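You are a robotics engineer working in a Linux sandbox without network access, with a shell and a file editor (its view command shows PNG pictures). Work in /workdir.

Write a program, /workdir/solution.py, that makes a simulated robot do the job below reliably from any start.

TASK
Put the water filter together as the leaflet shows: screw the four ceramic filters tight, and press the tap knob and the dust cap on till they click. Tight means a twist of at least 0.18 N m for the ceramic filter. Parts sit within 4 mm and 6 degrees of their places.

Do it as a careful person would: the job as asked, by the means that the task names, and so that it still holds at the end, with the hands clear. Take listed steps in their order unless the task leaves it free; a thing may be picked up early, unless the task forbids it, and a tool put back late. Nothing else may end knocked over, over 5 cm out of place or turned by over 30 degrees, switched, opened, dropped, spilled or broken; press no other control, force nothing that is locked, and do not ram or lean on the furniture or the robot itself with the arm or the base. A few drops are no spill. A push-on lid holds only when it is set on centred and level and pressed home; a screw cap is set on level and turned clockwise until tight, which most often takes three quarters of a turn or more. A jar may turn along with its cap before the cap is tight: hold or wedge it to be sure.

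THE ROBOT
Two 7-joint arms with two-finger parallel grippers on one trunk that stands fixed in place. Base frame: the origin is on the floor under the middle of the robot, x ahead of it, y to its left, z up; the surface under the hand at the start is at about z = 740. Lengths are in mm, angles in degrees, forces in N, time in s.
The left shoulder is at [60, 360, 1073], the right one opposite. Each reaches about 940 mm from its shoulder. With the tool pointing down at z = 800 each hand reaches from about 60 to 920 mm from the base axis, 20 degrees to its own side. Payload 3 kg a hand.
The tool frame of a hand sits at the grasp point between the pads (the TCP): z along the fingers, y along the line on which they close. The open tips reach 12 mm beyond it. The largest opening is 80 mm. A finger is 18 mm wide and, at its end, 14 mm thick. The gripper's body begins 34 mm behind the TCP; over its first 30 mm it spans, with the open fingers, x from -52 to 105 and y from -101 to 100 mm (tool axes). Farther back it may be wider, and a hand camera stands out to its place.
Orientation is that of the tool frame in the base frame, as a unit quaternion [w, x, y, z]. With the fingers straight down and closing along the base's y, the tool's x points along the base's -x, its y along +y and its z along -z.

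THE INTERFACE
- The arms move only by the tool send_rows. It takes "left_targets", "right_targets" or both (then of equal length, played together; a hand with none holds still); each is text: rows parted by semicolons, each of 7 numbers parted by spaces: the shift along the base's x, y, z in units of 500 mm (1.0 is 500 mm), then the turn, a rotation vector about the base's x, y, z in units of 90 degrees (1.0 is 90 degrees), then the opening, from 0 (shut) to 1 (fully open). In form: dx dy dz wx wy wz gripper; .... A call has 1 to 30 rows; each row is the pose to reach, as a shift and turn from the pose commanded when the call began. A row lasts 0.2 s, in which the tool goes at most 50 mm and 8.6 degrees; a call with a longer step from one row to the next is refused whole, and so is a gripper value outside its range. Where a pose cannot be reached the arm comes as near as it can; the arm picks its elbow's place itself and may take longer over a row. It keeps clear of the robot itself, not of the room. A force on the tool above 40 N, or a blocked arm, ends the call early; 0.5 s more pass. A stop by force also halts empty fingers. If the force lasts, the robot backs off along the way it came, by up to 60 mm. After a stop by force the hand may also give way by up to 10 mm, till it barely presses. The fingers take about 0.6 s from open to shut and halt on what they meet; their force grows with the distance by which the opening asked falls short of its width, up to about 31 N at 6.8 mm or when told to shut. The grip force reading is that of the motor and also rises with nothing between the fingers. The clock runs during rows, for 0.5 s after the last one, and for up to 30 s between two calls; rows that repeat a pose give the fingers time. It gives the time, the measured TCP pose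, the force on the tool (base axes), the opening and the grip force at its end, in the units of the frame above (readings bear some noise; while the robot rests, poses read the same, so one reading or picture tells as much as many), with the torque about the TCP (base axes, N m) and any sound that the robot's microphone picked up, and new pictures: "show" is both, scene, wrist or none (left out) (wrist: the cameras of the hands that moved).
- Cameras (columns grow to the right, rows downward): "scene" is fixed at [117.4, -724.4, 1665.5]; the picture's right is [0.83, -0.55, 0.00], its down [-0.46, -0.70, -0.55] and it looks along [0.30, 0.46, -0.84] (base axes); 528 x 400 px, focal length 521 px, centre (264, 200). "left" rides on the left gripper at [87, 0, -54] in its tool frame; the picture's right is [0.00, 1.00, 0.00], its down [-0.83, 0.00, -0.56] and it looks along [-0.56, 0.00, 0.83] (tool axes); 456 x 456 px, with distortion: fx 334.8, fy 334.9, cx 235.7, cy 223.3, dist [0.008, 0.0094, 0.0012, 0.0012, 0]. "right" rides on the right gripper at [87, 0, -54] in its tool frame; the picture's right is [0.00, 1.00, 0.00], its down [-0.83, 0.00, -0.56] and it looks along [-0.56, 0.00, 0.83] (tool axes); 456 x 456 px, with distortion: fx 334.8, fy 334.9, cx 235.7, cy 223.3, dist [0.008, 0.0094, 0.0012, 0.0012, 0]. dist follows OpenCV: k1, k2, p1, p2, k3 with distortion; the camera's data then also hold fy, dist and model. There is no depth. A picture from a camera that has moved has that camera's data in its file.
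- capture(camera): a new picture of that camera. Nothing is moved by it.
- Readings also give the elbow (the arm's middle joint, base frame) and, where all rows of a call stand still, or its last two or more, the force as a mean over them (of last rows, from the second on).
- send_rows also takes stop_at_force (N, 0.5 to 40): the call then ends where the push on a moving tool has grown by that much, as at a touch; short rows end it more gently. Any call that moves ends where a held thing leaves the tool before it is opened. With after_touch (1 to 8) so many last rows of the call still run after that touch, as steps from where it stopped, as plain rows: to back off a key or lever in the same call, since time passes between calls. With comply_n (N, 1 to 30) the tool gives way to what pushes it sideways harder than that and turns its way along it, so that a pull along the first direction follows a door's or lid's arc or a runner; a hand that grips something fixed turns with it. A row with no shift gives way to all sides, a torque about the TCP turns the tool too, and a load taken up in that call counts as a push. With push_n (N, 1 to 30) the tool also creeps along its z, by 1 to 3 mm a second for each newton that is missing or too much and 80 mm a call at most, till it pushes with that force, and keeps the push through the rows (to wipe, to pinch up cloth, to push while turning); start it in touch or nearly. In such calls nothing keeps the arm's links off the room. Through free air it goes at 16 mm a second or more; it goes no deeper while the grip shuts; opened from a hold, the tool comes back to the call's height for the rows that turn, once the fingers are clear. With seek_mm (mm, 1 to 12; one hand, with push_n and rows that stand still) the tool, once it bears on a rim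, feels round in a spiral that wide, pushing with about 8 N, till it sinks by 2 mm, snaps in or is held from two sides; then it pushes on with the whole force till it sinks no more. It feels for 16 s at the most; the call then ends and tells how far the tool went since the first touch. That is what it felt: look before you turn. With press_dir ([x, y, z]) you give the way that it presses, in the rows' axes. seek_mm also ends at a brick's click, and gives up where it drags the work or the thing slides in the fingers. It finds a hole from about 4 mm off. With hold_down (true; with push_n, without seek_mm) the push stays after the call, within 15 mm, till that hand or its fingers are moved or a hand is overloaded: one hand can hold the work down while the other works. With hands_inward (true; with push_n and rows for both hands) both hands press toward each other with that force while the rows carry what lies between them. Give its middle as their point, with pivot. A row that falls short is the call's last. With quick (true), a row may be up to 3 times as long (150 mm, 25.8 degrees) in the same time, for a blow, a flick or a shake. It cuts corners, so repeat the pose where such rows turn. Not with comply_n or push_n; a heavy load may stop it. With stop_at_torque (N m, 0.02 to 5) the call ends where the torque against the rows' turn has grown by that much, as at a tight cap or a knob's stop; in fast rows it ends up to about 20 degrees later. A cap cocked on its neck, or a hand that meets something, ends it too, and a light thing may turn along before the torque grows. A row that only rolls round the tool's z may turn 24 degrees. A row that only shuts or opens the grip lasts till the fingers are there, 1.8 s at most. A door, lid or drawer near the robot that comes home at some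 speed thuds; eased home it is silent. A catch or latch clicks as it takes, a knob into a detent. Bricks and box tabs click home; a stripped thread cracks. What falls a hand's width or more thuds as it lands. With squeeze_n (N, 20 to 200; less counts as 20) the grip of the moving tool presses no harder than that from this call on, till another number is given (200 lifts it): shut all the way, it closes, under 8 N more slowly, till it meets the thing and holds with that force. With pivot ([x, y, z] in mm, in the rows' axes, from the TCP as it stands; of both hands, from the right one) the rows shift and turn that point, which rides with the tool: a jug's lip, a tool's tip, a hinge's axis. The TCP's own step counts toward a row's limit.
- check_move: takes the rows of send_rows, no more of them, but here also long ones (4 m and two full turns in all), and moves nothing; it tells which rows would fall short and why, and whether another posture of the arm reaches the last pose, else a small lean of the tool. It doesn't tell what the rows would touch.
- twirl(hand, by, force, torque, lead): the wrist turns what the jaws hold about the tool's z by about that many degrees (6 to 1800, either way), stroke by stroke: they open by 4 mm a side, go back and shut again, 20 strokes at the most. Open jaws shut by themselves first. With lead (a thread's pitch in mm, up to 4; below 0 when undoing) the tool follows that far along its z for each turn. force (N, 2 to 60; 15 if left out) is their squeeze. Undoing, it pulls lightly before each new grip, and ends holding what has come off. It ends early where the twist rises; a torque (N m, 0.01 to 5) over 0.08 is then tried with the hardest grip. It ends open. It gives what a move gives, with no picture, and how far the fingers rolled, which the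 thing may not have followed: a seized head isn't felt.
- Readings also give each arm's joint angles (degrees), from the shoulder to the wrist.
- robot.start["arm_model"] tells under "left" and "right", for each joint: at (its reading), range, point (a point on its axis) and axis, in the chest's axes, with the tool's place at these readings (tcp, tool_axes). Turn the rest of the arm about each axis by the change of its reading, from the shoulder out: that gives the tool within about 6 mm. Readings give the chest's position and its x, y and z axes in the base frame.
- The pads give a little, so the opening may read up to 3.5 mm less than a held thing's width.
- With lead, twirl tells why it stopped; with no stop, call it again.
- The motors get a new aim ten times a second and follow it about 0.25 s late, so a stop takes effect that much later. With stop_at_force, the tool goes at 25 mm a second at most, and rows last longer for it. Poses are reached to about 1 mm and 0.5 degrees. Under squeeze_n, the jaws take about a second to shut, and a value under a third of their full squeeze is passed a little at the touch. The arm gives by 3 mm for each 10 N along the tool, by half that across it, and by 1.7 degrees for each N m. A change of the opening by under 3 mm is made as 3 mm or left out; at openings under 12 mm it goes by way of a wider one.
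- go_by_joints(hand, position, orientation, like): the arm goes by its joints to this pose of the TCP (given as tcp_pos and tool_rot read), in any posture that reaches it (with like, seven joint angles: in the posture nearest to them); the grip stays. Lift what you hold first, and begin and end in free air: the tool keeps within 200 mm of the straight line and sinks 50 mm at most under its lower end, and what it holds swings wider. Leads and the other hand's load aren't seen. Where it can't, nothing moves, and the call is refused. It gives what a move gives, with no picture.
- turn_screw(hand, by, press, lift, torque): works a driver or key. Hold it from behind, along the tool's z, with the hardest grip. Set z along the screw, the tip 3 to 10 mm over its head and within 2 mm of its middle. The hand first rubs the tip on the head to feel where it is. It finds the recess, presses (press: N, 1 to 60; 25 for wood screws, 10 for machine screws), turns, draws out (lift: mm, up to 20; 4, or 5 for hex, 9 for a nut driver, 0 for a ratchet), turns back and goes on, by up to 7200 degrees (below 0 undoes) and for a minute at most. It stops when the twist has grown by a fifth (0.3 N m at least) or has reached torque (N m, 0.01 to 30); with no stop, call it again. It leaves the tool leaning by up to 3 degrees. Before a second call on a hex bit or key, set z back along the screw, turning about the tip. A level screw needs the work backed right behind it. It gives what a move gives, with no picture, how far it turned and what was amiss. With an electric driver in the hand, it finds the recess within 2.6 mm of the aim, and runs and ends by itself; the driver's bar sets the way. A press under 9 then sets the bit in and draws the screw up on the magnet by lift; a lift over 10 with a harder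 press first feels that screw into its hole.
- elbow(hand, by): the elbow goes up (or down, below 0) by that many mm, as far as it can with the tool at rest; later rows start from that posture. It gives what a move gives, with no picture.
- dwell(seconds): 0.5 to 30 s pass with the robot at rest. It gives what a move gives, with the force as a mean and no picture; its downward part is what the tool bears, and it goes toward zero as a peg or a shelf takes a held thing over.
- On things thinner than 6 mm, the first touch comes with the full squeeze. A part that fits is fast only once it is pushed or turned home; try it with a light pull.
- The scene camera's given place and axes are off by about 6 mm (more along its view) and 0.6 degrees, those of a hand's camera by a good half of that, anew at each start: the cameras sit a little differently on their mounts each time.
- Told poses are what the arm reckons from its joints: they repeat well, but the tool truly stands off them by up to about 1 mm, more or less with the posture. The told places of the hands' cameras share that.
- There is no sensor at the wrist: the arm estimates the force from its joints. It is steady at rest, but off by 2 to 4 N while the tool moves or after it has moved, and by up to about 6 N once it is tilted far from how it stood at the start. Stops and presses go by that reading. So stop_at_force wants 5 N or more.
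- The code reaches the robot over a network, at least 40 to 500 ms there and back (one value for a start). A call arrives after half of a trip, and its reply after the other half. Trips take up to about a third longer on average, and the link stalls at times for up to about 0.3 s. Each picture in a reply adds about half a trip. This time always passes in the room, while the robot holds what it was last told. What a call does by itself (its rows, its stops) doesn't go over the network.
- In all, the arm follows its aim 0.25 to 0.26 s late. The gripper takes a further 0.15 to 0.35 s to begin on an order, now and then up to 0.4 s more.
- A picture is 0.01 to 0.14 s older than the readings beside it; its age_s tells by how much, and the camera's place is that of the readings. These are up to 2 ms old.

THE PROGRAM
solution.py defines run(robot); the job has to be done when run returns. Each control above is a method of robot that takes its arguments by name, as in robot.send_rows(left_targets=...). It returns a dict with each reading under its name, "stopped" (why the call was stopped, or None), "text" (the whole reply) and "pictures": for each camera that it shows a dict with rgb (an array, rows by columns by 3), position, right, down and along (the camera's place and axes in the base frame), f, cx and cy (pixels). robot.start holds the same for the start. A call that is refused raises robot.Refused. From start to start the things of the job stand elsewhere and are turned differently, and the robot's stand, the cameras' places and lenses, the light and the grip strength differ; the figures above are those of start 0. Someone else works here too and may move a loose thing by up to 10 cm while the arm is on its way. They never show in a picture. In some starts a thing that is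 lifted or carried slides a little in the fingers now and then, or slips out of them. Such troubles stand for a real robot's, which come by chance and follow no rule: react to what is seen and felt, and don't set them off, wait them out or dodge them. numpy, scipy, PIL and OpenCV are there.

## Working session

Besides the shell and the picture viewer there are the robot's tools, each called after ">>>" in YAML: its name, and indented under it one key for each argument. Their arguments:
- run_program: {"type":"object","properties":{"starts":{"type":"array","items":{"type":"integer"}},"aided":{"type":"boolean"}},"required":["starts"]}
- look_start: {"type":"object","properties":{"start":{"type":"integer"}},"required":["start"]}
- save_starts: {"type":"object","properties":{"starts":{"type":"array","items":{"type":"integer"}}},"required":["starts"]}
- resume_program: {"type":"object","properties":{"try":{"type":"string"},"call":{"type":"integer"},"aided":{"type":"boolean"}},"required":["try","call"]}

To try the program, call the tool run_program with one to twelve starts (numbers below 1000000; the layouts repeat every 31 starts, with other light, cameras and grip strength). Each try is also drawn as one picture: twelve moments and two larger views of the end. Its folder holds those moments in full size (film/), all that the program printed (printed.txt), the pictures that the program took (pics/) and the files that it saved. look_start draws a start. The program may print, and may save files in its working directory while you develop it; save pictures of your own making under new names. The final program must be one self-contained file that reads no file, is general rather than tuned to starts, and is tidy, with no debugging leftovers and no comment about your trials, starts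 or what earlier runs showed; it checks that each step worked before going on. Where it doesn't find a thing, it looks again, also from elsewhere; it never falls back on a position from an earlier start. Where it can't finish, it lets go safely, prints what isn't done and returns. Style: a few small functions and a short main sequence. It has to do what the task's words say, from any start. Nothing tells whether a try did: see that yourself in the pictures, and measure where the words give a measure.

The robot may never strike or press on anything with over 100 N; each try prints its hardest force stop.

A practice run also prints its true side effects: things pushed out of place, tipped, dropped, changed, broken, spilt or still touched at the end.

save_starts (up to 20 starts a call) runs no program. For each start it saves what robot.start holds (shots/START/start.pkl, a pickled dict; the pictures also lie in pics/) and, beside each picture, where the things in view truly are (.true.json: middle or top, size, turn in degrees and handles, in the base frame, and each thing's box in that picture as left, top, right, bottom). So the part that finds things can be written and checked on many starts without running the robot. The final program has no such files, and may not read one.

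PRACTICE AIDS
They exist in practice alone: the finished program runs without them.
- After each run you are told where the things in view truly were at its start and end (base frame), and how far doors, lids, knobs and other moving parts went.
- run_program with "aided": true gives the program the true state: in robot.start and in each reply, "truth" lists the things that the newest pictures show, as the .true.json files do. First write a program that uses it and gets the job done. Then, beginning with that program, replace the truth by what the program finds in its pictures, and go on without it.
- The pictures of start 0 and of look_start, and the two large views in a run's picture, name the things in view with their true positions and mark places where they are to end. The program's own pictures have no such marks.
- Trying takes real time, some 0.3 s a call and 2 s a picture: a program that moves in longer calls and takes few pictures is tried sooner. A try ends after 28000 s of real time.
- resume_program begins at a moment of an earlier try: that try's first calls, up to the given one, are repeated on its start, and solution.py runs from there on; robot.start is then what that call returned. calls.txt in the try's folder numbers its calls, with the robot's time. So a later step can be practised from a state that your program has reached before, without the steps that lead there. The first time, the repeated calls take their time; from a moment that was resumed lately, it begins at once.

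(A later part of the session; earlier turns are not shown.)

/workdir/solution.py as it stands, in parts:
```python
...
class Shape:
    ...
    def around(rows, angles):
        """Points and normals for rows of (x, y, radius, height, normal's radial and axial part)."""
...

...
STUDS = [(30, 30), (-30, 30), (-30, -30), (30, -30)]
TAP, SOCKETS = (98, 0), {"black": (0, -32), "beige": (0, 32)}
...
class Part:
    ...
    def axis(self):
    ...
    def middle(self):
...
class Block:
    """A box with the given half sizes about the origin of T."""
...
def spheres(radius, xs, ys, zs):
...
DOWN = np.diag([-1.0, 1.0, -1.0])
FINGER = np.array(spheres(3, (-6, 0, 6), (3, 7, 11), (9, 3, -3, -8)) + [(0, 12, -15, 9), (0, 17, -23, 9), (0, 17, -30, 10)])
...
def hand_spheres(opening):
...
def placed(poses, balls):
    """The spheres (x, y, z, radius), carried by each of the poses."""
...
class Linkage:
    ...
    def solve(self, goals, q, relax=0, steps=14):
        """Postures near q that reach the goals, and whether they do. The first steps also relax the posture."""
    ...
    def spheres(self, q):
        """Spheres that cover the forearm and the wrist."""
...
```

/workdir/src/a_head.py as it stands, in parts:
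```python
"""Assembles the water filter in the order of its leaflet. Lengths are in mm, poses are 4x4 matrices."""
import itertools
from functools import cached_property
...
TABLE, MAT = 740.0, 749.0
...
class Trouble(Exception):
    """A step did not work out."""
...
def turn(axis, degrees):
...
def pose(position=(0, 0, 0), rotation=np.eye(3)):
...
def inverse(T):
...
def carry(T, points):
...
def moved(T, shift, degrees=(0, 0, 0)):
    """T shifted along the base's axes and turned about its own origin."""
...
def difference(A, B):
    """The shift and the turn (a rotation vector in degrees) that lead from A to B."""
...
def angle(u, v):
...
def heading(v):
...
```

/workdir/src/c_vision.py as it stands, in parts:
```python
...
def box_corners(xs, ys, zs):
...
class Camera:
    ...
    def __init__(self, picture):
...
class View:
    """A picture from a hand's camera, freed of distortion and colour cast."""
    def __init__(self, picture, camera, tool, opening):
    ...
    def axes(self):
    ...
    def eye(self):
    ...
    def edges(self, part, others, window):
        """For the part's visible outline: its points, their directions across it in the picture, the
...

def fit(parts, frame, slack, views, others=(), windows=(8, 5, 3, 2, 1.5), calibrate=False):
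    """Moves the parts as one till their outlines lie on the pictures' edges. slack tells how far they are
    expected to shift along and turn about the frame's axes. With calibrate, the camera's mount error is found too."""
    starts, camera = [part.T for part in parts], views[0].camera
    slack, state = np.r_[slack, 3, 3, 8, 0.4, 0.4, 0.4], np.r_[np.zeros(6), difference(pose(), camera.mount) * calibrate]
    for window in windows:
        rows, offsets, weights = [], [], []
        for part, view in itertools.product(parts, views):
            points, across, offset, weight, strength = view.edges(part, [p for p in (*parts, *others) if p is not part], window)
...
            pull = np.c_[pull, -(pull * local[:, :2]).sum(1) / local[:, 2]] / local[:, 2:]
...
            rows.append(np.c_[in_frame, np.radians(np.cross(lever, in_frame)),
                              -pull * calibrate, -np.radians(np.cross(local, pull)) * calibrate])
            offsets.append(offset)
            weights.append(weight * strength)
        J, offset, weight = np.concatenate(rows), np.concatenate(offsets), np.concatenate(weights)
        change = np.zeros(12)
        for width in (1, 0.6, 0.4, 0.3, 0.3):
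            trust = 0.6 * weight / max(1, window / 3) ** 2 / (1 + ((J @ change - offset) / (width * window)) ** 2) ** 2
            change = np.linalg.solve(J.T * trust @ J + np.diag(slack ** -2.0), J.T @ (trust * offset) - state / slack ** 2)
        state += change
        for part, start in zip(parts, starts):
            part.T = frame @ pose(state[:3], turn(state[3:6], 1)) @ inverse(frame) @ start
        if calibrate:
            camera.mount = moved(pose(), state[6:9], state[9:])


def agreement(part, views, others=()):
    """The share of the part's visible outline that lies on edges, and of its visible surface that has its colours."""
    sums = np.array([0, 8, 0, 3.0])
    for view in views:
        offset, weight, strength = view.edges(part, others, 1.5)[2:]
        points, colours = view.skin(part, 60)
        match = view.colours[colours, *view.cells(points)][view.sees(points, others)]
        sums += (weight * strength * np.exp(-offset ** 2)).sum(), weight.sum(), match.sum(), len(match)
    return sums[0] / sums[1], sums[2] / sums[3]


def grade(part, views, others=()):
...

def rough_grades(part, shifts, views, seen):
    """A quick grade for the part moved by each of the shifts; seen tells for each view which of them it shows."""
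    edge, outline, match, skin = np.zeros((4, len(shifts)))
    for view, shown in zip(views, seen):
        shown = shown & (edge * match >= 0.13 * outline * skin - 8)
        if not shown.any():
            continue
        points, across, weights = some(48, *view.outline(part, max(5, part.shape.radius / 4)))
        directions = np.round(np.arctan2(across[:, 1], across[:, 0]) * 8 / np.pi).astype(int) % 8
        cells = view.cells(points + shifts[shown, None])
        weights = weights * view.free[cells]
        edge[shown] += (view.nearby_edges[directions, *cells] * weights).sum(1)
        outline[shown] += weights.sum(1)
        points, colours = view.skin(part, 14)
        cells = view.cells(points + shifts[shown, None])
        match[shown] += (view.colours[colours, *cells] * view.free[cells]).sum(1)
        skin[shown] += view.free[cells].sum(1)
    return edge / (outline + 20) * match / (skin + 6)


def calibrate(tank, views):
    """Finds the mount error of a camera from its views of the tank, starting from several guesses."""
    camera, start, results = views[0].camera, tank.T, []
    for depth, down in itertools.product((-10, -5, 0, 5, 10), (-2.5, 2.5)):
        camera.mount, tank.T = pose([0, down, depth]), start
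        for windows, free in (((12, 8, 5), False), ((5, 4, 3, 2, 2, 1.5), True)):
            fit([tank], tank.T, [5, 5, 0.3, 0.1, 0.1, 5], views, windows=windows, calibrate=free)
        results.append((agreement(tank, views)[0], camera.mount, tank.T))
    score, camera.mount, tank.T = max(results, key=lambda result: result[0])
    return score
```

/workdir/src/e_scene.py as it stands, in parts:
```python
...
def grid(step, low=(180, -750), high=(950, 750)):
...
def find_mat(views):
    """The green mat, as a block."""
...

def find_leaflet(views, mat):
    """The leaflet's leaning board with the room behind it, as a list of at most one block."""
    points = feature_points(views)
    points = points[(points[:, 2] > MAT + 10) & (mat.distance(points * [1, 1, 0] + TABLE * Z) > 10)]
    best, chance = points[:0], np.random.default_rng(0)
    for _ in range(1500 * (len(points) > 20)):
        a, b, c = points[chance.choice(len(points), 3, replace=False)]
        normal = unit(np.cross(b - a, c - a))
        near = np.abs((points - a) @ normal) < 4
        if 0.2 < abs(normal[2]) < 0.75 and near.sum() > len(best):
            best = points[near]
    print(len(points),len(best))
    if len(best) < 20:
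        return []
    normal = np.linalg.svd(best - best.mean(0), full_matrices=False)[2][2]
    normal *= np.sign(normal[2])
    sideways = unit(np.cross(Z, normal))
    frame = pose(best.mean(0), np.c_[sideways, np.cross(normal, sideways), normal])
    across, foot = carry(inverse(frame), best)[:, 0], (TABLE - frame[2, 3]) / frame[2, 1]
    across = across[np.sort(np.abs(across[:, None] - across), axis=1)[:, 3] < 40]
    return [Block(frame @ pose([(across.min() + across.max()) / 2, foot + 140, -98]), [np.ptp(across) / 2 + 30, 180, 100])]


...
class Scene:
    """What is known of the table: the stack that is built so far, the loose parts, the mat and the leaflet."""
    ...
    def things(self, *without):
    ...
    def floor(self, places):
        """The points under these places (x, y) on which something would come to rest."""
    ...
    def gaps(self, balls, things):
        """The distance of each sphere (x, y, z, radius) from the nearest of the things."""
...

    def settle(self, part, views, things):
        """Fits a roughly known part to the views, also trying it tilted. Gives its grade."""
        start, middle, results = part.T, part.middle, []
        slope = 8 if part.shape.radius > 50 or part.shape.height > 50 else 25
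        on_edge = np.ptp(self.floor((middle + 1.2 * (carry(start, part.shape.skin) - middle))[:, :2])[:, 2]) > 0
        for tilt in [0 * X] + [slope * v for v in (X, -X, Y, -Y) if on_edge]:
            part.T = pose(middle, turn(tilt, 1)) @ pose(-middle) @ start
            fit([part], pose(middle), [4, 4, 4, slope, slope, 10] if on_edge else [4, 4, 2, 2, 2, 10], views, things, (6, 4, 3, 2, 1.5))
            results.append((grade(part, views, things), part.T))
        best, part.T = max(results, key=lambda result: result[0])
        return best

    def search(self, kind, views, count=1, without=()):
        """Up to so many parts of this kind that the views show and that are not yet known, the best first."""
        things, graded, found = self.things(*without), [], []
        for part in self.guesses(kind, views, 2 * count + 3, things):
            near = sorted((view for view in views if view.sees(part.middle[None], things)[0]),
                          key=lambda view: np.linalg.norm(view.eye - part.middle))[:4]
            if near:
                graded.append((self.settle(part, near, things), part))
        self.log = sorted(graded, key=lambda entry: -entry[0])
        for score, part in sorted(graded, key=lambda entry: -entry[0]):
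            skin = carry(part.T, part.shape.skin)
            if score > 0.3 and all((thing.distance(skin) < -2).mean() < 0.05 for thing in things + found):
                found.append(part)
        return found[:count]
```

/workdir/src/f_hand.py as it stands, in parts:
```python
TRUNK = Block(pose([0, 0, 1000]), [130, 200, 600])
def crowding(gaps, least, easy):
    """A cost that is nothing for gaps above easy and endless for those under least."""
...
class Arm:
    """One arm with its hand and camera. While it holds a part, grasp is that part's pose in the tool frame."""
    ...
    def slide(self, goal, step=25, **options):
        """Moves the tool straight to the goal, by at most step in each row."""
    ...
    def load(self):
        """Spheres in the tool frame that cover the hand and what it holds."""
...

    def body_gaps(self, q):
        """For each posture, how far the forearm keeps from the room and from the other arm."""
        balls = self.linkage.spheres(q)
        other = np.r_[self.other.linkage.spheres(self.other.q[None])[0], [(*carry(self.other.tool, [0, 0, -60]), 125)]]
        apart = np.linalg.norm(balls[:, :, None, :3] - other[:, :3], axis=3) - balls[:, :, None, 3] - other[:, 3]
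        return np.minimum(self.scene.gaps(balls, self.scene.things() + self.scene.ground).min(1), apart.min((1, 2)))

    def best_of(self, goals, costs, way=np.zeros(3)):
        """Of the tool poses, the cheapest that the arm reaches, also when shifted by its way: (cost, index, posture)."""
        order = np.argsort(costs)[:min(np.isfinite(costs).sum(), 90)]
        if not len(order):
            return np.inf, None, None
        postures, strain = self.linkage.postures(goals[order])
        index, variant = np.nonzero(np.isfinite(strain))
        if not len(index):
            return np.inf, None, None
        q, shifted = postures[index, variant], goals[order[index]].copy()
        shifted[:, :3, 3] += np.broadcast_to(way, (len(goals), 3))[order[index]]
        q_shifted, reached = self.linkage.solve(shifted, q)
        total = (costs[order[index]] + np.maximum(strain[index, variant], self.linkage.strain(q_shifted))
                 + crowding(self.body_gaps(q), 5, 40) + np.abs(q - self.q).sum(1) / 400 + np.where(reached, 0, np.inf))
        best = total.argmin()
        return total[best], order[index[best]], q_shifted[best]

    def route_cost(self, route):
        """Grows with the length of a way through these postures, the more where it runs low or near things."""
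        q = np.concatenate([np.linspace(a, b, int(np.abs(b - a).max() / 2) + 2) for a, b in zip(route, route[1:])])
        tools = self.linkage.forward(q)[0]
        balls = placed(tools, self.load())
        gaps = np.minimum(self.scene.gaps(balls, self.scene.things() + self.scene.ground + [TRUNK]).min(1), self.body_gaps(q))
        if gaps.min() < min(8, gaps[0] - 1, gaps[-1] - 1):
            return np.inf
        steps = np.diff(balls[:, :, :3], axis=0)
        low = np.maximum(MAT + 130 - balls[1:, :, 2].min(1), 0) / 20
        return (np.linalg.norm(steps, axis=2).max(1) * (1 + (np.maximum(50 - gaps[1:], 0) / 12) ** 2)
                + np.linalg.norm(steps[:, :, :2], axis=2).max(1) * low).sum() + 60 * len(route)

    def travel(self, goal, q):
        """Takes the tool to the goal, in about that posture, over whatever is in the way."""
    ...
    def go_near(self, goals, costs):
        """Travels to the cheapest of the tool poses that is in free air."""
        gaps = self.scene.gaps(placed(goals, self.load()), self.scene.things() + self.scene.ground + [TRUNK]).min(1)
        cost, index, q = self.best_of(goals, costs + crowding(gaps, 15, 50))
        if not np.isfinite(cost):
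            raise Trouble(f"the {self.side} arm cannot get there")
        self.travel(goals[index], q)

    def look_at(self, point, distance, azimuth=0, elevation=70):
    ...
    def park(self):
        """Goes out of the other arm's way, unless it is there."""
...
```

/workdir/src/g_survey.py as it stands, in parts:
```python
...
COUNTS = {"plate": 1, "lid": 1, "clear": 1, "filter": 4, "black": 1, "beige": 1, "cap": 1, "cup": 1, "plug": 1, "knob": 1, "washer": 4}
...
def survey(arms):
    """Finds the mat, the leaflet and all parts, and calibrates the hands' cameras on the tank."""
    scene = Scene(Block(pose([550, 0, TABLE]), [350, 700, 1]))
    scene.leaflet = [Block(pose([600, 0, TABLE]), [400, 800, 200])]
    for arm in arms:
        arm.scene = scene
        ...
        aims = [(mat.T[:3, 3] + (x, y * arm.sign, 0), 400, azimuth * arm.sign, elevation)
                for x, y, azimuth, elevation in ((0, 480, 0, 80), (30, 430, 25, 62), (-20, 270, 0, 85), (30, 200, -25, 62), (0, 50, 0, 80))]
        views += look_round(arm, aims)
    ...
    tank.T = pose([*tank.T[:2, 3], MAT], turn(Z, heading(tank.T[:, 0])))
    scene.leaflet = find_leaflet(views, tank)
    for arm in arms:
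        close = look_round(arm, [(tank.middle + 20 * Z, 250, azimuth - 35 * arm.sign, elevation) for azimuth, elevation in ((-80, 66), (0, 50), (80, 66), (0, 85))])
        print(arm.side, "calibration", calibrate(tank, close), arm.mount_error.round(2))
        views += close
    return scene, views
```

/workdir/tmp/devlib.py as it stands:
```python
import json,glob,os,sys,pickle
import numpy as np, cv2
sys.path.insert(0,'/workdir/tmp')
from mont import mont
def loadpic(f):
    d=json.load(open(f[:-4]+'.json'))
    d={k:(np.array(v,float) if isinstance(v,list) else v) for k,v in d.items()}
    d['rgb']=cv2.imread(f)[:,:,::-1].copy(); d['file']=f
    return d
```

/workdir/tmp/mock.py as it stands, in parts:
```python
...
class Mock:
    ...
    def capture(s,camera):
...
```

```bash
cd /workdir; python3 - <<'EOF'
s=open('src/e_scene.py').read()
s=s.replace("    print(len(points),len(best))\n","")
i=s.index('    def settle');j=s.index('    def search')
s=s[:i]+'''    def settle(self, part, views, things):
        """Fits a roughly known part that rests on something to the views. Gives its grade."""
        reach = part.middle + 1.2 * (carry(part.T, part.shape.skin) - part.middle)
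        on_edge = np.ptp(self.floor(reach[:, :2])[:, 2]) > 0
        slope = (8 if max(part.shape.radius, part.shape.height) > 50 else 25) if on_edge else 2
        return refine(part, pose(part.middle), [4, 4, 4 if on_edge else 2, slope, slope, 10], views, things, 10 if on_edge else 4)

'''+s[j:]
open('src/e_scene.py','w').write(s)
s=open('src/c_vision.py').read()
s=s.replace('''def rough_grades''','''def refine(part, frame, slack, views, others, tries):
    """Fits the part from where it is thought to be and, while the grade is poor, from poses around. Gives the grade."""
    start, results, chance = part.T, [], np.random.default_rng(0)
    for attempt in range(tries):
        change = chance.normal(size=6) * slack * (0.7 if attempt else 0)
        part.T = frame @ moved(pose(), change[:3], change[3:]) @ inverse(frame) @ start
        fit([part], frame, slack, views, others, ((3, 2, 1.5, 1.5), (7, 5, 3, 2, 1.5))[attempt % 2], expected=start)
        results.append((grade(part, views, others), part.T))
        best, part.T = max(results, key=lambda result: result[0])
        if attempt and (best > 0.7 or best < 0.12 and attempt > 2):
            break
    return best


def rough_grades''')
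s=s.replace('''def fit(parts, frame, slack, views, others=(), windows=(8, 5, 3, 2, 1.5), calibrate=False):''','''def fit(parts, frame, slack, views, others=(), windows=(8, 5, 3, 2, 1.5), calibrate=False, expected=None):''')
open('src/c_vision.py','w').write(s)
EOF
python3 - <<'EOF'
s=open('/workdir/src/c_vision.py').read()
i=s.index('def fit(');j=s.index('def agreement')
s=s[:i]+'''def fit(part, frame, slack, views, others, windows, guess=np.zeros(6), calibrate=False):
    """Moves the part, first by the guess, then till its outline lies on the pictures' edges. slack tells how far it
    is expected to shift along and turn about the frame's axes. With calibrate, the camera's mount is fitted too."""
    start, camera = inverse(frame) @ part.T, views[0].camera
    slack, state = np.r_[slack, 3, 3, 8, 0.4, 0.4, 0.4], np.r_[guess, difference(pose(), camera.mount) * calibrate]
    part.T = frame @ moved(pose(), state[:3], state[3:6]) @ start
    for window in windows:
        rows, offsets, weights = [], [], []
        for view in views:
            points, across, offset, weight, strength = view.edges(part, others, window)
            local, pull = (points - view.eye) @ view.axes, across * view.focal
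            pull = np.c_[pull, -(pull * local[:, :2]).sum(1) / local[:, 2]] / local[:, 2:]
            lever, in_frame = carry(inverse(frame), points) - state[:3], pull @ view.axes.T @ frame[:3, :3]
            rows.append(np.c_[in_frame, np.radians(np.cross(lever, in_frame)),
                              -pull * calibrate, -np.radians(np.cross(local, pull)) * calibrate])
            offsets.append(offset)
            weights.append(weight * strength)
        J, offset, weight = np.concatenate(rows), np.concatenate(offsets), np.concatenate(weights)
        change = np.zeros(12)
        for width in (1, 0.6, 0.4, 0.3, 0.3):
            trust = 0.6 * weight / max(1, window / 3) ** 2 / (1 + ((J @ change - offset) / (width * window)) ** 2) ** 2
            change = np.linalg.solve(J.T * trust @ J + np.diag(slack ** -2.0), J.T @ (trust * offset) - state / slack ** 2)
        state += change
        part.T = frame @ moved(pose(), state[:3], state[3:6]) @ start
        if calibrate:
            camera.mount = moved(pose(), state[6:9], state[9:])


'''+s[j:]
i=s.index('def refine(');j=s.index('def rough_grades')
s=s[:i]+'''def refine(part, frame, slack, views, others, tries):
    """Fits the part from where it is thought to be and, while the grade is poor, from poses around. Gives the grade."""
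    start, results, chance = part.T, [], np.random.default_rng(0)
    for attempt in range(tries):
        part.T, guess = start, chance.normal(size=6) * slack * (0.7 if attempt > 1 else 0)
        fit(part, frame, slack, views, others, ((3, 2, 1.5, 1.5), (8, 5, 3, 2, 1.5))[attempt % 2], guess)
        results.append((grade(part, views, others), part.T))
        best, part.T = max(results, key=lambda result: result[0])
        if attempt and (best > 0.7 or best < 0.12 and attempt > 2):
            break
    return best


'''+s[j:]
s=s.replace("fit([tank], tank.T, [5, 5, 0.3, 0.1, 0.1, 5], views, windows=windows, calibrate=free)","fit(tank, tank.T, [5, 5, 0.3, 0.1, 0.1, 5], views, (), windows, calibrate=free)")
open('/workdir/src/c_vision.py','w').write(s)

s=open('/workdir/src/f_hand.py').read()
i=s.index('    def best_of');j=s.index('    def route_cost')
s=s[:i]+'''    def rate(self, goals, starts, costs):
        """Adds to the costs of tool poses that of the best posture in which the arm slides there from the
        starts. Gives these costs and the postures at the starts."""
        totals, chosen = np.full(len(goals), np.inf), np.zeros((len(goals), 7))
        hopeful = np.argsort(costs)[:min(np.isfinite(costs).sum(), 160)]
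        if not len(hopeful):
            return totals, chosen
        postures, strain = self.linkage.postures(goals[hopeful])
        index, variant = np.nonzero(np.isfinite(strain))
        if not len(index):
            return totals, chosen
        q, strain, index = postures[index, variant], strain[index, variant], hopeful[index]
        q_start, reached = self.linkage.solve(starts[index], q)
        total = (costs[index] + np.maximum(strain, self.linkage.strain(q_start)) + np.where(reached, 0, np.inf)
                 + crowding(self.body_gaps(q), 5, 40) + np.abs(q - self.q).sum(1) / 400)
        for i in np.argsort(-total):
            totals[index[i]], chosen[index[i]] = total[i], q_start[i]
        return totals, chosen

'''+s[j:]
s=s.replace('''        cost, index, q = self.best_of(goals, costs + crowding(gaps, 15, 50))
        if not np.isfinite(cost):
            raise Trouble(f"the {self.side} arm cannot get there")
        self.travel(goals[index], q)
''','''        costs, postures = self.rate(goals, goals, costs + crowding(gaps, 15, 50))
        if not np.isfinite(costs.min()):
            raise Trouble(f"the {self.side} arm cannot get there")
        self.travel(goals[costs.argmin()], postures[costs.argmin()])
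''')
open('/workdir/src/f_hand.py','w').write(s)
s=open('/workdir/src/g_survey.py').read()
s=s.replace("arm.mount_error.round(2)","difference(pose(), arm.camera.mount).round(2)").replace("find_leaflet(views, tank)","find_leaflet(views, mat)")
s=s.replace("((0, 480, 0, 80), (30, 430, 25, 62), (-20, 270, 0, 85), (30, 200, -25, 62), (0, 50, 0, 80))","((0, 460, 0, 80), (110, 400, 10, 55), (-20, 270, 0, 85), (110, 220, -15, 55), (0, 50, 0, 80))")
s=s.replace('''    return scene, views
''','''    scene.__init__(find_mat(views))
    scene.stack, scene.leaflet = [tank], find_leaflet(views, scene.mat)
    for kind, count in COUNTS.items():
        scene.loose += scene.search(kind, views, count)
    return scene, views
''')
open('/workdir/src/g_survey.py','w').write(s)
EOF
cat > src/h_moves.py <<'EOF'

# ---------------------------------------------------------------- picking and putting

# Height on the part's axis at which the fingers take it, and its width there.
FROM_TOP = {"black": (73, 18), "beige": (73, 18), "plate": (31, 13.8), "washer": (13.5, 29.8), "filter": (73, 25.6),
            "clear": (86, 3.1), "lid": (24.8, 54), "cup": (27, 54), "plug": (36.5, 33), "cap": (14.5, 54)}
FROM_SIDE = {"knob": (28, 25.6), "filter": (38, 37.4), "black": (38, 39.8), "beige": (38, 39.8), "plug": (22, 33)}
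SOFT = "washer", "plug"


def backed(T, distance):
    return T @ pose([0, 0, -distance])


def spun(T, step):
    """T turned about its own z in steps of so many degrees."""
    return np.array([T @ pose(rotation=turn(Z, yaw)) for yaw in range(0, 360, step)])


def grips(part):
    """Ways to hold the part, each as (the tool's pose in the part's frame, the width between the fingers)."""
    if part.kind in FROM_TOP and part.axis[2] > 0.5:
        height, width = FROM_TOP[part.kind]
        return [(pose([0, y, height], DOWN), width) for y in ((-73.3, 73.3) if part.kind == "clear" else (0,))]
    if part.kind not in FROM_SIDE or part.axis[2] < -0.5:
        return []
    height, width = FROM_SIDE[part.kind]
    return [(backed(pose([0, 0, height], turn(Y, slant) @ DOWN), back), width)
            for slant in (-72, -64, -56, -48, -40, -32, 32, 40, 48, 56, 64, 72) for back in (0, 4, 7)]


def hand_costs(scene, goals, opening, part=None, way=(0, 15, 40, 70)):
    """How crowded the open hand is at these tool poses and on its way there along its fingers."""
    balls = np.concatenate([placed(backed(goals, distance), hand_spheres(opening)) for distance in way], axis=1)
    finger = np.tile(np.arange(balls.shape[1] // len(way)) < 2 * len(FINGER), len(way))
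    expected = scene.gaps(balls, scene.ground + scene.stack + [part] * bool(part))
    stray = scene.gaps(balls, [thing for thing in scene.loose + scene.leaflet if thing is not part] + [TRUNK])
    return (crowding(expected[:, finger].min(1), -0.3, 3) / 3 + crowding(stray[:, finger].min(1), 0.5, 10)
            + crowding(np.minimum(expected, stray)[:, ~finger].min(1), 3, 20))


Plan = collections.namedtuple("Plan", "cost arm part grip width opening q")


def pick_plans(arm, part):
    """For each way to hold the part, the best way for this arm to take it; the cheapest first."""
    scene, plans = arm.scene, []
    level = pose(rotation=turn(Z, heading(part.T[2, :2])) if part.axis[2] < 0.95 else np.eye(3))
    for grip, width in grips(part):
        held = spun(level, 15 if part.axis[2] > 0.5 else 180) @ grip
        goals, opening = part.T @ held, np.minimum(width + np.array([22, 14, 8]), 80)
        costs = np.array([hand_costs(scene, goals, wide, part) + extra for wide, extra in zip(opening, (0, 0.5, 2.5))])
        costs += 5 * goals[:, 2, 1] ** 2 + np.linalg.norm(grip[:2, 3]) % 73.3 / 4
        plans += [Plan(cost, arm, part, tool, width, wide, None) for cost, tool, wide in zip(costs.min(0), held, opening[costs.argmin(0)])]
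    if not plans:
        return []
    goals = part.T @ np.array([plan.grip for plan in plans])
    costs, postures = arm.rate(goals, backed(goals, 90), np.array([plan.cost for plan in plans]))
    return [plans[i]._replace(cost=costs[i], q=postures[i]) for i in np.argsort(costs) if np.isfinite(costs[i])]


def put_plan(arm, grip, width, targets, height, costs=0):
    """The cheapest of the targets for a part held like this, with its cost and the posture at that height above it."""
    goals = targets @ grip
    starts = pose(height * Z) @ goals
    costs = costs + np.max([hand_costs(arm.scene, goals, width + 9), hand_costs(arm.scene, pose(height / 2 * Z) @ goals, width, way=(0,))], axis=0)
    costs, postures = arm.rate(goals, starts, costs)
    return costs.min(), targets[costs.argmin()], postures[costs.argmin()]


def free_spots(scene, arm, part):
    """Poses in which the part could stand on the mat with room around it, and their costs."""
    places = np.insert(grid(20).reshape(-1, 2), 2, MAT, axis=1)
    room = scene.gaps(np.insert(places + 5 * Z, 3, part.shape.radius, axis=1), scene.things(part))
    inside = (scene.mat.half[:2] - np.abs(carry(inverse(scene.mat.T), places)[:, :2])).min(1) > part.shape.radius + 25
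    costs = np.where(inside, crowding(room, 20, 90) + np.linalg.norm(places[:, :2] - (520, 230 * arm.sign), axis=1) / 150, np.inf)
    spots = []
    while len(spots) < 5 and np.isfinite(costs.min()):
        spots.append((places[costs.argmin()], costs.min()))
        costs[np.linalg.norm(places - spots[-1][0], axis=1) < 70] = np.inf
    if not spots:
        raise Trouble("there is no free spot on the mat")
    return np.concatenate([spun(pose(place), 30) for place, _ in spots]), np.repeat([cost for _, cost in spots], 12)


def check_grasp(arm, view):
    """Measures how the held part sits between the fingers."""
    part = arm.held
    score = refine(part, arm.tool, [3, 0.7, 3, 2, 8, 1], [view], (), 8)
    log("grasp", part.kind, round(score, 2), difference(arm.grasp, inverse(arm.tool) @ part.T).round(1), "opening", arm.opening)
    if score < 0.25:
        raise Trouble(f"the {part.kind} is not in the hand as it should be")
    arm.grasp = inverse(arm.tool) @ part.T


def pick(plan):
    """Takes the part, looking at it again on the way, and lifts it."""
    _, arm, part, grip, width, opening, q = plan
    scene, views = arm.scene, []
    arm.other.park()
    arm.grip(opening)
    arm.travel(backed(part.T @ grip, 90), q)
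    for distance in (35, 0):
        views.append(arm.view())
        before = part.T
        score = scene.settle(part, views, scene.things(part))
        log("look", part.kind, round(score, 2), round(grade(part, views[-1:], scene.things(part)), 2), difference(before, part.T).round(1))
        if grade(part, views[-1:], scene.things(part)) < 0.25:
            raise Trouble(f"the {part.kind} is not where it was")
        if arm.slide(backed(part.T @ grip, distance), 25 if distance else 4, stop_at_force=10)["stopped"]:
            raise Trouble(f"the hand touched something on its way to the {part.kind}")
    arm.grip(width - 3 if part.kind in SOFT else 0)
    log("gripped", arm.opening, width)
    scene.loose.remove(part)
    arm.held, arm.grasp = part, inverse(arm.tool) @ part.T
    arm.grasp[1, 3] += 0
    arm.slide(moved(arm.tool, 45 * Z), 10)
    check_grasp(arm, arm.view())


def release(arm):
    """Lets the part go and draws the fingers back from it."""
    part, arm.held = arm.held, None
    arm.grip(arm.opening + 10)
    arm.slide(backed(arm.tool, 45), 10)
    return part
EOF
sed -i 's/^import itertools/import collections\nimport itertools/' src/a_head.py
cat > tmp/dev_head.py <<'EOF'

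import pickle,time,os,hashlib
LOG=open('log.txt','w');T00=time.process_time()
def log(*a):
    print('%4d'%(time.process_time()-T00),*[round(float(x),2) if isinstance(x,(float,np.floating)) else x for x in a],file=LOG,flush=True)
np.set_printoptions(suppress=True,linewidth=170)
SHOTS=[];TRUTH=[];CALLS=[0]
def hook(robot):
    def view(self):
        c=robot.capture(camera=self.side);p=c['pictures'][self.side];CALLS[0]+=1
        if 'truth' in c: TRUTH[:]=c['truth']
        pickle.dump(dict(side=self.side,pic=p,tool=self.tool,opening=self.opening,gains=self.camera.gains,mount=self.camera.mount,truth=c.get('truth'),
             held=self.held and (self.held.kind,self.held.T),parts=[(t.kind,t.T) for t in (self.scene.stack+self.scene.loose if self.scene else [])]),open('v%03d.pkl'%len(SHOTS),'wb'))
        SHOTS.append(0);log('  view',len(SHOTS)-1,'call',CALLS[0])
        return View(p,self.camera,self.tool,self.opening)
    Arm.view=view
    old=Arm.call
    def call(self,control,**a):
        r=old(self,control,**a);CALLS[0]+=1
        snd=[l for l in r['text'].split('\n') if any(w in l.lower() for w in('sound','click','thud','crack','heard'))]
        if r['stopped'] or snd or control not in('send_rows','go_by_joints'): log('  call',CALLS[0],control,{k:v for k,v in a.items() if 'targets' not in k and k not in('position','like','orientation')},'|',r['stopped'],snd,r[self.side+'_contact_force'],self.tool[:3,3].round(1))
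        self.last=r
        return r
    Arm.call=call
def setup(robot):
    hook(robot)
    arms = Arm(robot,'right'), Arm(robot,'left')
    arms[0].other, arms[1].other = arms[1], arms[0]
    key='/workdir/tmp/cache_'+hashlib.md5(np.round(robot.start['pictures']['right']['position']+robot.start['pictures']['left']['position'],1).tobytes()).hexdigest()[:8]+'.pkl'
    if os.path.exists(key):
        mat,leaf,parts,mounts=pickle.load(open(key,'rb'));scene=Scene(Block(*mat));scene.leaflet=[Block(*b) for b in leaf]
        P=[Part(*p) for p in parts];scene.stack,scene.loose=P[:1],P[1:]
        for a,m in zip(arms,mounts): a.scene=scene;a.camera.mount=m
    else:
        scene,_=survey(arms)
        pickle.dump(((scene.mat.T,scene.mat.half),[(b.T,b.half) for b in scene.leaflet],[(p.kind,p.T) for p in scene.stack+scene.loose],[a.camera.mount for a in arms]),open(key,'wb'))
    log([(p.kind,*p.middle.round().astype(int).tolist()) for p in scene.stack+scene.loose])
    log('leaflet',[carry(b.T,box_corners((-b.half[0],b.half[0]),(-140,),(100,))).round().tolist() for b in scene.leaflet])
    return arms,scene
EOF
cat > tmp/exp1.py <<'EOF'

SEATS = {"knob": ("tank", (*TAP, 64), 45, 26), "beige": ("tank", (0,32,50), 110, 26), "black": ("tank", (0,-32,50), 110, 26), "plate": ("tank",(0,0,133),45,14),
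  "washer":("plate",(30,30,11),55,27),"filter":("plate",(30,30,19),85,20),"clear":("plate",(0,0,11),110,18),"lid":("clear",(0,0,91),45,14),"cup":("lid",(0,0,13),45,20),"plug":("cup",(0,0,4),50,29),"cap":("cup",(0,0,27),45,20)}
def choose(arms,kind,targets,height):
    scene=arms[0].scene;best=None
    for part in [p for p in scene.loose if p.kind==kind]:
        for arm in sorted(arms,key=lambda a:-a.sign*part.middle[1]):
            seen=[]
            for plan in pick_plans(arm,part):
                key=np.round(plan.grip[2,2:],1).tolist()+[round(plan.grip[2,0],1),round(np.linalg.norm(plan.grip[:2,3]))]
                if key in seen or len(seen)>=5: continue
                seen.append(key)
                tg,cs=targets(arm,part)
                c,t,q=put_plan(arm,plan.grip,plan.width,tg,height,cs)
                if best is None or plan.cost+c<best[0]: best=(plan.cost+c,plan,t,q)
            if best and best[0]<14: break
        if best and best[0]<10: break
    log('plan',kind,best and (round(best[0],1),round(best[1].cost,1),best[1].arm.side,best[1].opening,'slant',round(angle(best[1].grip[:3,2],-Z)),best[1].q.round()))
    return best
def lookat(arm,anchor,views):
    scene=arm.scene;before=anchor.T
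    s=refine(anchor,pose(anchor.T[:3,3]),[2,2,0.5,0.3,0.3,1.5],views,scene.things(anchor)+[arm.held]*bool(arm.held),4)
    log('anchor',anchor.kind,s,difference(before,anchor.T).round(1))
    if s<0.35: anchor.T=before
def carry_to(arm,anchor,offset,height,entry):
    scene=arm.scene;part=arm.held
    tg=spun(anchor.T@pose(offset),90 if part.kind=='plate' else 15)
    c,t,q=put_plan(arm,inverse(arm.grasp),arm.opening,tg,height)
    local=inverse(anchor.T)@t
    goal=lambda h:pose(h*Z)@anchor.T@local@inverse(arm.grasp)
    arm.travel(goal(height),q);views=[]
    for h in (entry,entry):
        views.append(arm.view());check_grasp(arm,views[-1])
        if part.kind not in('plate','lid'): lookat(arm,anchor,views[-1:])
        arm.slide(goal(h),10,stop_at_force=10)
    log('err',difference(arm.tool,goal(entry)).round(1))
    return goal
def truth(kind,near):
    T=[t for t in TRUTH if kind in t['name'].replace('ceramic filter','ceramic').replace('filter ','') or (kind=='filter' and 'ceramic' in t['name'])]
    if T: t=min(T,key=lambda t:np.linalg.norm(np.array(t['centre'])-near));return t['centre'],t['tilt'],t['yaw']
def down(arm,goal,force,deeper=1.5):
    r=arm.slide(goal(-deeper),2,stop_at_force=force)
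    log('down',difference(goal(0),arm.tool).round(1),r[arm.side+'_contact_force'],r['stopped'])
    return r
def verify(arm,part,seat):
    scene=arm.scene;v=[arm.view()];arm.slide(backed(arm.tool,45));v.append(arm.view())
    s=refine(part,pose(part.middle),[2,2,4,3,3,3],v,scene.things(part),6)
    log('verify',part.kind,s,(part.T[:3,3]-seat[:3,3]).round(1),round(angle(part.axis,Z),1),part.middle.round(1),truth(part.kind,part.middle))
def step(arms,kind,offset=None):
    scene=arms[0].scene;name,off,height,entry=SEATS[kind];offset=offset or off
    anchor=[p for p in scene.stack if p.kind==name][0]
    if kind!='knob' and not any(p.kind==kind and p.axis[2]>.5 for p in scene.loose):
        _,plan,t,q=choose(arms,kind,lambda arm,part:free_spots(scene,arm,part),50);arm=plan.arm
        pick(plan)
        tg,cs=free_spots(scene,arm,arm.held);c,t,q=put_plan(arm,inverse(arm.grasp),arm.opening,tg,50,cs);log('stand',c,t[:3,3],q.round())
        goal=lambda h:pose(h*Z)@t@inverse(arm.grasp)
        arm.travel(goal(50),q);check_grasp(arm,arm.view());arm.slide(goal(10),10);down(arm,goal,6)
        part=release(arm);scene.loose.insert(0,part);verify(arm,part,t)
    _,plan,t,q=choose(arms,kind,lambda arm,part:(spun(anchor.T@pose(offset),90 if kind=='plate' else 15),0),height);arm=plan.arm
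    if kind in('plate','lid'):
        arm.other.park();arm.grip(80);arm.travel(pose(height*Z)@t@plan.grip,q);v=[arm.view()];arm.slide(backed(arm.tool,50));v.append(arm.view());lookat(arm,anchor,v)
    pick(plan)
    goal=carry_to(arm,anchor,offset,height,entry)
    r=down(arm,goal,8)
    if kind in('knob','cap'):
        r=down(arm,goal,30,8);log(r['text'][-700:])
    seat=goal(0)@arm.grasp
    if kind=='filter':
        r=arm.call('twirl',hand=arm.side,by=720,force=20,torque=0.3,lead=3);log(r['text']);arm.asked=arm.opening;arm.held.T=seat
    part=release(arm);scene.stack.append(part);verify(arm,part,seat)
def run(robot):
    arms,scene=setup(robot)
    for k in('knob','beige','black','plate'): step(arms,k)
    for k in('washer','filter'):
        for s in STUDS: step(arms,k,(*s,SEATS[k][1][2]))
    for k in('clear','lid','cup','plug','cap'): step(arms,k)
EOF
cat src/[a-h]_*.py tmp/dev_head.py tmp/exp1.py > solution.py
cat > tmp/mocktest.py <<'EOF'
import runpy,sys,os,glob,json,pickle,time,traceback
sys.path.insert(0,'/workdir/tmp')
from mock import *
os.makedirs('/tmp/mk',exist_ok=True);os.chdir('/tmp/mk')
import vlib
G={};exec(compile(open('/workdir/solution.py').read(),'solution.py','exec'),G)
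def scene_of(run):
    mat,leaf,parts,_=pickle.load(open(f'/workdir/runs/{run}/survey_fit.pkl','rb'))
    sc=G['Scene'](G['Block'](mat['T'],mat['half']));sc.leaflet=[G['Block'](b['T'],b['half']) for b in leaf]
    P=[G['Part'](*p) for p in parts];sc.stack,sc.loose=P[:1],P[1:];return sc
def setup(robot):
    arms=G['Arm'](robot,'right'),G['Arm'](robot,'left');arms[0].other,arms[1].other=arms[1],arms[0]
    sc=scene_of(sys.argv[1])
    for a in arms:a.scene=sc
    return arms,sc
G['setup']=setup;G['Arm'].view=lambda s:None;G['refine']=lambda *a,**k:.8;G['grade']=lambda *a,**k:.8
m=Mock(G,int(sys.argv[1][9:])%31)
Mock.twirl=lambda s,**k:dict(s.o)
oldpick=G['pick']
def pick(plan): m.width[plan.arm.side]=plan.width;oldpick(plan)
G['pick']=pick
oldrel=G['release']
def rel(arm): m.width[arm.side]=0;return oldrel(arm)
G['release']=rel
G['run'](m);print(m.n,'calls')
EOF
export OMP_NUM_THREADS=1 OPENBLAS_NUM_THREADS=1; time python3 tmp/mocktest.py 009_start34 2>&1 | tail; grep -E "plan|stand" /tmp/mk/log.txt
```

```text
  File "/workdir/tmp/mocktest.py", line 25, in <module>
    G['run'](m);print(m.n,'calls')
    ~~~~~~~~^^^
  File "solution.py", line 1120, in run
    for s in STUDS: step(arms,k,(*s,SEATS[k][1][2]))
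                    ~~~~^^^^^^^^^^^^^^^^^^^^^^^^^^^^
  File "solution.py", line 1104, in step
    _,plan,t,q=choose(arms,kind,lambda arm,part:(spun(anchor.T@pose(offset),90 if kind=='plate' else 15),0),height);arm=plan.arm
    ^^^^^^^^^^
TypeError: cannot unpack non-iterable NoneType object
   0 plan knob (np.float64(8.4), np.float64(2.3), 'right', np.float64(47.6), 'slant', 72, array([ 11.,  23.,   6., 132.,  -5.,   8.,  -1.]))
   2 plan beige (np.float64(3.9), np.float64(2.9), 'right', np.int64(40), 'slant', 0, array([  0., -12., -19., 161., -10.,  31., -10.]))
   4 plan black (np.float64(1.4), np.float64(0.7), 'right', np.int64(40), 'slant', 0, array([ 36.,  12.,  12., 129.,  -4.,  39., -69.]))
   5 plan plate (np.float64(inf), np.float64(10.0), 'left', np.float64(35.8), 'slant', 0, array([ -36.,   49.,   59.,  105.,  -45.,   61., -198.]))
   8 plan washer (np.float64(inf), np.float64(2.1), 'right', np.float64(51.8), 'slant', 0, array([ -1.,  16., -14., 138.,  10.,  28.,  36.]))
  10 plan washer (np.float64(3.2), np.float64(2.2), 'right', np.float64(51.8), 'slant', 0, array([ -8.,  20.,   7., 129.,  -5.,  32., -88.]))
  11 plan washer (np.float64(3.5), np.float64(2.4), 'right', np.float64(51.8), 'slant', 0, array([  1.,   9.,  -9., 147.,   9.,  23.,  15.]))
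  13 plan washer None
real	0m13.945s
user	0m13.791s
sys	0m0.096s
```

```bash
cd /workdir; python3 - <<'EOF'
s=open('src/f_hand.py').read()
i=s.index('    def body_gaps');j=s.index('    def rate')
s=s[:i]+'''    def body_gaps(self, q):
        """For each posture, how far the forearm keeps from the room."""
        return self.scene.gaps(self.linkage.spheres(q), self.scene.things() + self.scene.ground).min(1)

'''+s[j:]
s=s.replace('''        if gaps.min() < min(8''','''        other = np.r_[self.other.linkage.spheres(self.other.q[None])[0], [(*carry(self.other.tool, [0, 0, -60]), 115)]]
        own = np.concatenate([self.linkage.spheres(q), placed(tools, np.array([[0, 0, -60, 115]]))], axis=1)[:, :, None]
        gaps = np.minimum(gaps, (np.linalg.norm(own[..., :3] - other[:, :3], axis=3) - own[..., 3] - other[:, 3]).min((1, 2)))
        if gaps.min() < min(8''')
open('src/f_hand.py','w').write(s)
EOF
cat src/[a-h]_*.py tmp/dev_head.py tmp/exp1.py > solution.py
cd tmp; python3 - <<'EOF'
from vlib import *
mat,leaf,parts,_=pickle.load(open(f'/workdir/runs/009_start34/survey_fit.pkl','rb'))
sc=Scene(Block(mat['T'],mat['half']));P=[Part(*p) for p in parts];sc.stack,sc.loose=P[:1],P[1:]
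w=[p for p in P if p.kind=='washer' and p.axis[2]<.9][0];print(w.middle,w.axis,carry(w.T,w.shape.skin)[:,2].min(),sc.mat.distance(carry(w.T,w.shape.skin)).min(),sc.mat.T[:3,3],sc.mat.half)
g,width=grips(w)[0]
goals=w.T@spun(pose(),15)@g
b=placed(goals,hand_spheres(44));gp=sc.gaps(b,sc.ground);n=2*len(FINGER)
print(gp[:,:n].min(1).round(1));print(gp[:,n:].min(1).round(1));print(goals[:,2,1].round(2))
EOF
```

```text
[ 348.24751257 -397.3171326   749.86986432] [-0.61264237  0.00154154  0.79035875] 738.929808173719 -1.079553996942309 [529.5         19.49993896 740.        ] [458.49993896 179.49996948   9.        ]
[ -0.6  -1.6  -6.1  -9.7 -12.1 -13.2 -13.  -13.2 -12.1  -9.6  -6.   -1.5
  -0.6  -1.6  -6.1  -9.7 -12.1 -13.2 -13.  -13.2 -12.1  -9.6  -6.   -1.5]
[-12.5 -10.6  -5.1  -1.3  -8.9 -13.1 -13.6 -13.1  -8.8  -1.1   9.6  21.3
  21.6  21.3   9.4  -1.3  -8.9 -13.1 -13.6 -13.1  -8.8  -1.1  -5.2 -10.7]
[-0.   -0.16 -0.31 -0.43 -0.53 -0.59 -0.61 -0.59 -0.53 -0.43 -0.3  -0.16
  0.    0.16  0.31  0.43  0.53  0.59  0.61  0.59  0.53  0.43  0.3   0.16]
```

```bash
cd /workdir; python3 - <<'EOF'
s=open('src/h_moves.py').read()
s=s.replace('''        return [(pose([0, y, height], DOWN), width) for y in ((-73.3, 73.3) if part.kind == "clear" else (0,))]''','''        return [(pose([0, y, height + back], DOWN), width, back) for y in ((-73.3, 73.3) if part.kind == "clear" else (0,)) for back in (0, 2)]''')
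s=s.replace("back), width)\n            for slant","back), width, back / 4)\n            for slant").replace("for grip, width in grips(part):","for grip, width, cost in grips(part):").replace("np.linalg.norm(grip[:2, 3]) % 73.3 / 4","cost").replace("the width between the fingers).","the width between the fingers, a cost).")
s=s.replace("expected[:, finger].min(1), -0.3, 3) / 3","expected[:, finger].min(1), -1, 2.5) / 2")
open('src/h_moves.py','w').write(s)
EOF
cat src/[a-h]_*.py tmp/dev_head.py tmp/exp1.py > solution.py
export OMP_NUM_THREADS=1 OPENBLAS_NUM_THREADS=1; time python3 tmp/mocktest.py 009_start34 2>&1 | tail -4; grep -E "plan|stand" /tmp/mk/log.txt | sed 's/np.float64//g;s/np.int64//g;s/  */ /g'
```

```text
   mock: unreachable right [ 473. -230.  801.] [[ 67.  93.   3.  12. -82. 119. -40.]]
   mock: unreachable right [ 431. -230.  815.] [[ 68.  93.   1.  12. -87. 124. -37.]]
   mock: unreachable right [ 431. -230.  815.] [[ 64.  93.   1.  12. -88. 121. -33.]]
369 calls
 0 plan knob ((8.3), (2.3), 'right', (47.6), 'slant', 72, array([ 11., 23., 6., 132., -5., 8., -1.]))
 3 plan beige ((3.9), (2.9), 'right', (40), 'slant', 0, array([ 0., -12., -19., 161., -10., 31., -10.]))
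 5 plan black ((2.0), (1.0), 'left', (40), 'slant', 0, array([ 27., 3., 15., 141., -1., 35., -3.]))
 6 plan plate ((0.8), (0.5), 'left', (35.8), 'slant', 0, array([ 10., 29., 5., 108., -0., 49., -30.]))
 8 plan washer ((3.0), (2.0), 'right', (51.8), 'slant', 0, array([ -1., 16., -14., 138., 10., 28., 36.]))
 10 plan washer ((7.4), (6.7), 'left', (51.8), 'slant', 0, array([ 82., 61., -3., 63., -43., 57., -75.]))
 12 plan washer ((2.9), (2.1), 'right', (51.8), 'slant', 0, array([ 7., 20., -7., 129., 5., 32., 41.]))
 13 plan washer ((2.7), (2.1), 'right', (51.8), 'slant', 0, array([ 1., 9., -9., 147., 9., 23., 15.]))
 17 plan filter ((inf), (8.8), 'right', (45.4), 'slant', 72, array([ 10., 19., -0., 126., 5., 53., 8.]))
 18 stand inf [ 580. -170. 749.] [0. 0. 0. 0. 0. 0. 0.]
 19 plan filter ((2.5), (1.3), 'right', (47.6), 'slant', 0, array([ 12., 14., 8., 126., -3., 40., -38.]))
 22 plan filter ((7.5), (4.0), 'left', (59.4), 'slant', 64, array([ 36., 39., 18., 103., 23., 27., -78.]))
 23 stand 3.58 [520. 170. 749.] [ -4. 25. 9. 134. 82. 61. 25.]
 25 plan filter ((1.5), (0.9), 'left', (47.6), 'slant', 0, array([ 16., 6., 6., 138., -1., 36., -7.]))
 27 plan filter ((11.7), (8.2), 'left', (59.4), 'slant', 64, array([ 42., 64., 17., 56., 12., 56., -83.]))
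 28 stand 3.65 [580. 210. 749.] [ 9. 63. 4. 60. 9. 120. 13.]
 29 plan filter ((2.2), (1.2), 'left', (47.6), 'slant', 0, array([ 2., 13., 14., 129., -5., 39., -10.]))
 31 plan filter ((inf), (2.2), 'right', (59.4), 'slant', 72, array([ 10., 31., -1., 106., -8., 61., -18.]))
 32 stand inf [ 520. -230. 749.] [0. 0. 0. 0. 0. 0. 0.]
 33 plan filter ((2.6), (1.5), 'right', (47.6), 'slant', 0, array([ 9., 3., 7., 141., -1., 35., -44.]))
 35 plan clear ((1.4), (0.7), 'left', (25.1), 'slant', 0, array([ 3., 17., -2., 120., 1., 44., -15.]))
 37 plan lid ((3.4), (3.2), 'left', (76), 'slant', 0, array([ 2., -5., 8., 163., 2., 22., -37.]))
 39 plan cup ((2.9), (2.7), 'left', (76), 'slant', 0, array([ 28., -5., 8., 162., 2., 23., -40.]))
 41 plan plug ((1.4), (1.2), 'left', (55), 'slant', 0, array([-10., 7., -19., 146., 4., 27., -32.]))
 43 plan cap ((2.6), (1.8), 'right', (76), 'slant', 0, array([ 19., 8., 19., 148., -7., 25., -46.]))
real	0m46.215s
user	0m46.074s
sys	0m0.141s
```

```bash
cd /workdir; python3 - <<'EOF'
s=open('tmp/exp1.py').read()
s=s.replace("if key in seen or len(seen)>=5: continue","if key in seen or good>=4: continue").replace("seen=[]","seen=[];good=0").replace("                if best is None or","                good+=np.isfinite(c)\n                if best is None or").replace("best[0]<14","best[0]<9").replace("best[0]<10","best[0]<6")
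s=s.replace("key=np.round(plan.grip[2,2:],1).tolist()+[round(plan.grip[2,0],1),round(np.linalg.norm(plan.grip[:2,3]))]","key=np.round(plan.grip[2],1).tolist()+[round(plan.grip[:3,3]@plan.grip[:3,1])]")
s=s.replace("(round(best[0],1),round(best[1].cost,1),best[1].arm.side,best[1].opening,'slant',round(angle(best[1].grip[:3,2],-Z)),best[1].q.round())","f'{best[0]:.1f} {best[1].cost:.1f} {best[1].arm.side} open {best[1].opening} slant {angle(best[1].grip[:3,2],-Z):.0f} {best[1].q.round()}'")
open('tmp/exp1.py','w').write(s)
s=open('src/h_moves.py').read()
s=s.replace('''        return [(pose([0, y, height + back], DOWN), width, back) for y in ((-73.3, 73.3) if part.kind == "clear" else (0,)) for back in (0, 2)]''','''        sides, slants = (-73.3, 73.3) if part.kind == "clear" else (0,), (0, -12, 12, -24, 24) if part.axis[2] < 0.95 else (0,)
        return [(backed(pose([0, y, height - 9], turn(Y, slant) @ DOWN), 9 + back), width, back + abs(slant) / 8)
                for y in sides for slant in slants for back in (0, 2)]''')
s=s.replace("level = pose(rotation=turn(Z, heading(part.T[2, :2])) if part.axis[2] < 0.95 else np.eye(3))","level = pose(rotation=turn(Z, heading(part.T[2, :2])))")
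open('src/h_moves.py','w').write(s)
EOF
cat src/[a-h]_*.py tmp/dev_head.py tmp/exp1.py > solution.py
export OMP_NUM_THREADS=1 OPENBLAS_NUM_THREADS=1; time python3 tmp/mocktest.py 009_start34 2>&1 | tail -4; grep -E "plan (wash|filt)|stand" /tmp/mk/log.txt | sed 's/  */ /g'
```

```text
378 calls
 8 plan washer 3.0 2.0 right open 51.8 slant 0 [ -1. 16. -15. 138. 10. 28. 42.]
 13 plan washer 2.6 2.0 right open 51.8 slant 0 [ 8. 20. -8. 129. 5. 32. 48.]
 17 plan washer 2.7 2.2 right open 51.8 slant 0 [ 0. 9. -8. 147. 8. 23. 6.]
 20 plan washer 7.6 6.7 left open 51.8 slant 0 [ 82. 61. -3. 63. -43. 57. -75.]
 25 plan filter 7.5 4.8 right open 59.4 slant 64 [ -15. 43. 31. 93. -29. 78. -185.]
 27 stand 3.0 [ 560. -150. 749.] [ -9. 39. 16. 109. 48. 75. 35.]
 28 plan filter 1.8 0.9 right open 47.6 slant 0 [ 16. 13. 7. 129. -2. 39. -17.]
 33 plan filter 12.8 10.0 right open 45.4 slant 64 [ 6. 25. 3. 116. 4. 64. -171.]
 34 stand 2.99 [ 580. -230. 749.] [-10. 31. 7. 123. 73. 66. 30.]
 35 plan filter 1.5 0.8 right open 47.6 slant 0 [ 13. 12. 2. 130. -0. 39. 4.]
 39 plan filter 7.5 4.0 left open 59.4 slant 64 [ 36. 39. 18. 103. 23. 27. -78.]
 40 stand 3.58 [520. 170. 749.] [ -4. 25. 9. 134. 82. 61. 25.]
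 42 plan filter 1.5 0.9 left open 47.6 slant 0 [ 17. 6. 6. 138. -1. 36. -0.]
 44 plan filter 8.4 6.3 right open 59.4 slant 64 [ -19. 19. 31. 131. -32. 57. -199.]
 46 stand 2.43 [ 520. -230. 749.] [-14. 34. 12. 117. 45. 78. 28.]
 48 plan filter 1.7 1.0 right open 47.6 slant 0 [ 13. 3. 3. 141. -0. 35. -6.]
real	1m1.358s
user	1m1.242s
sys	0m0.104s
```

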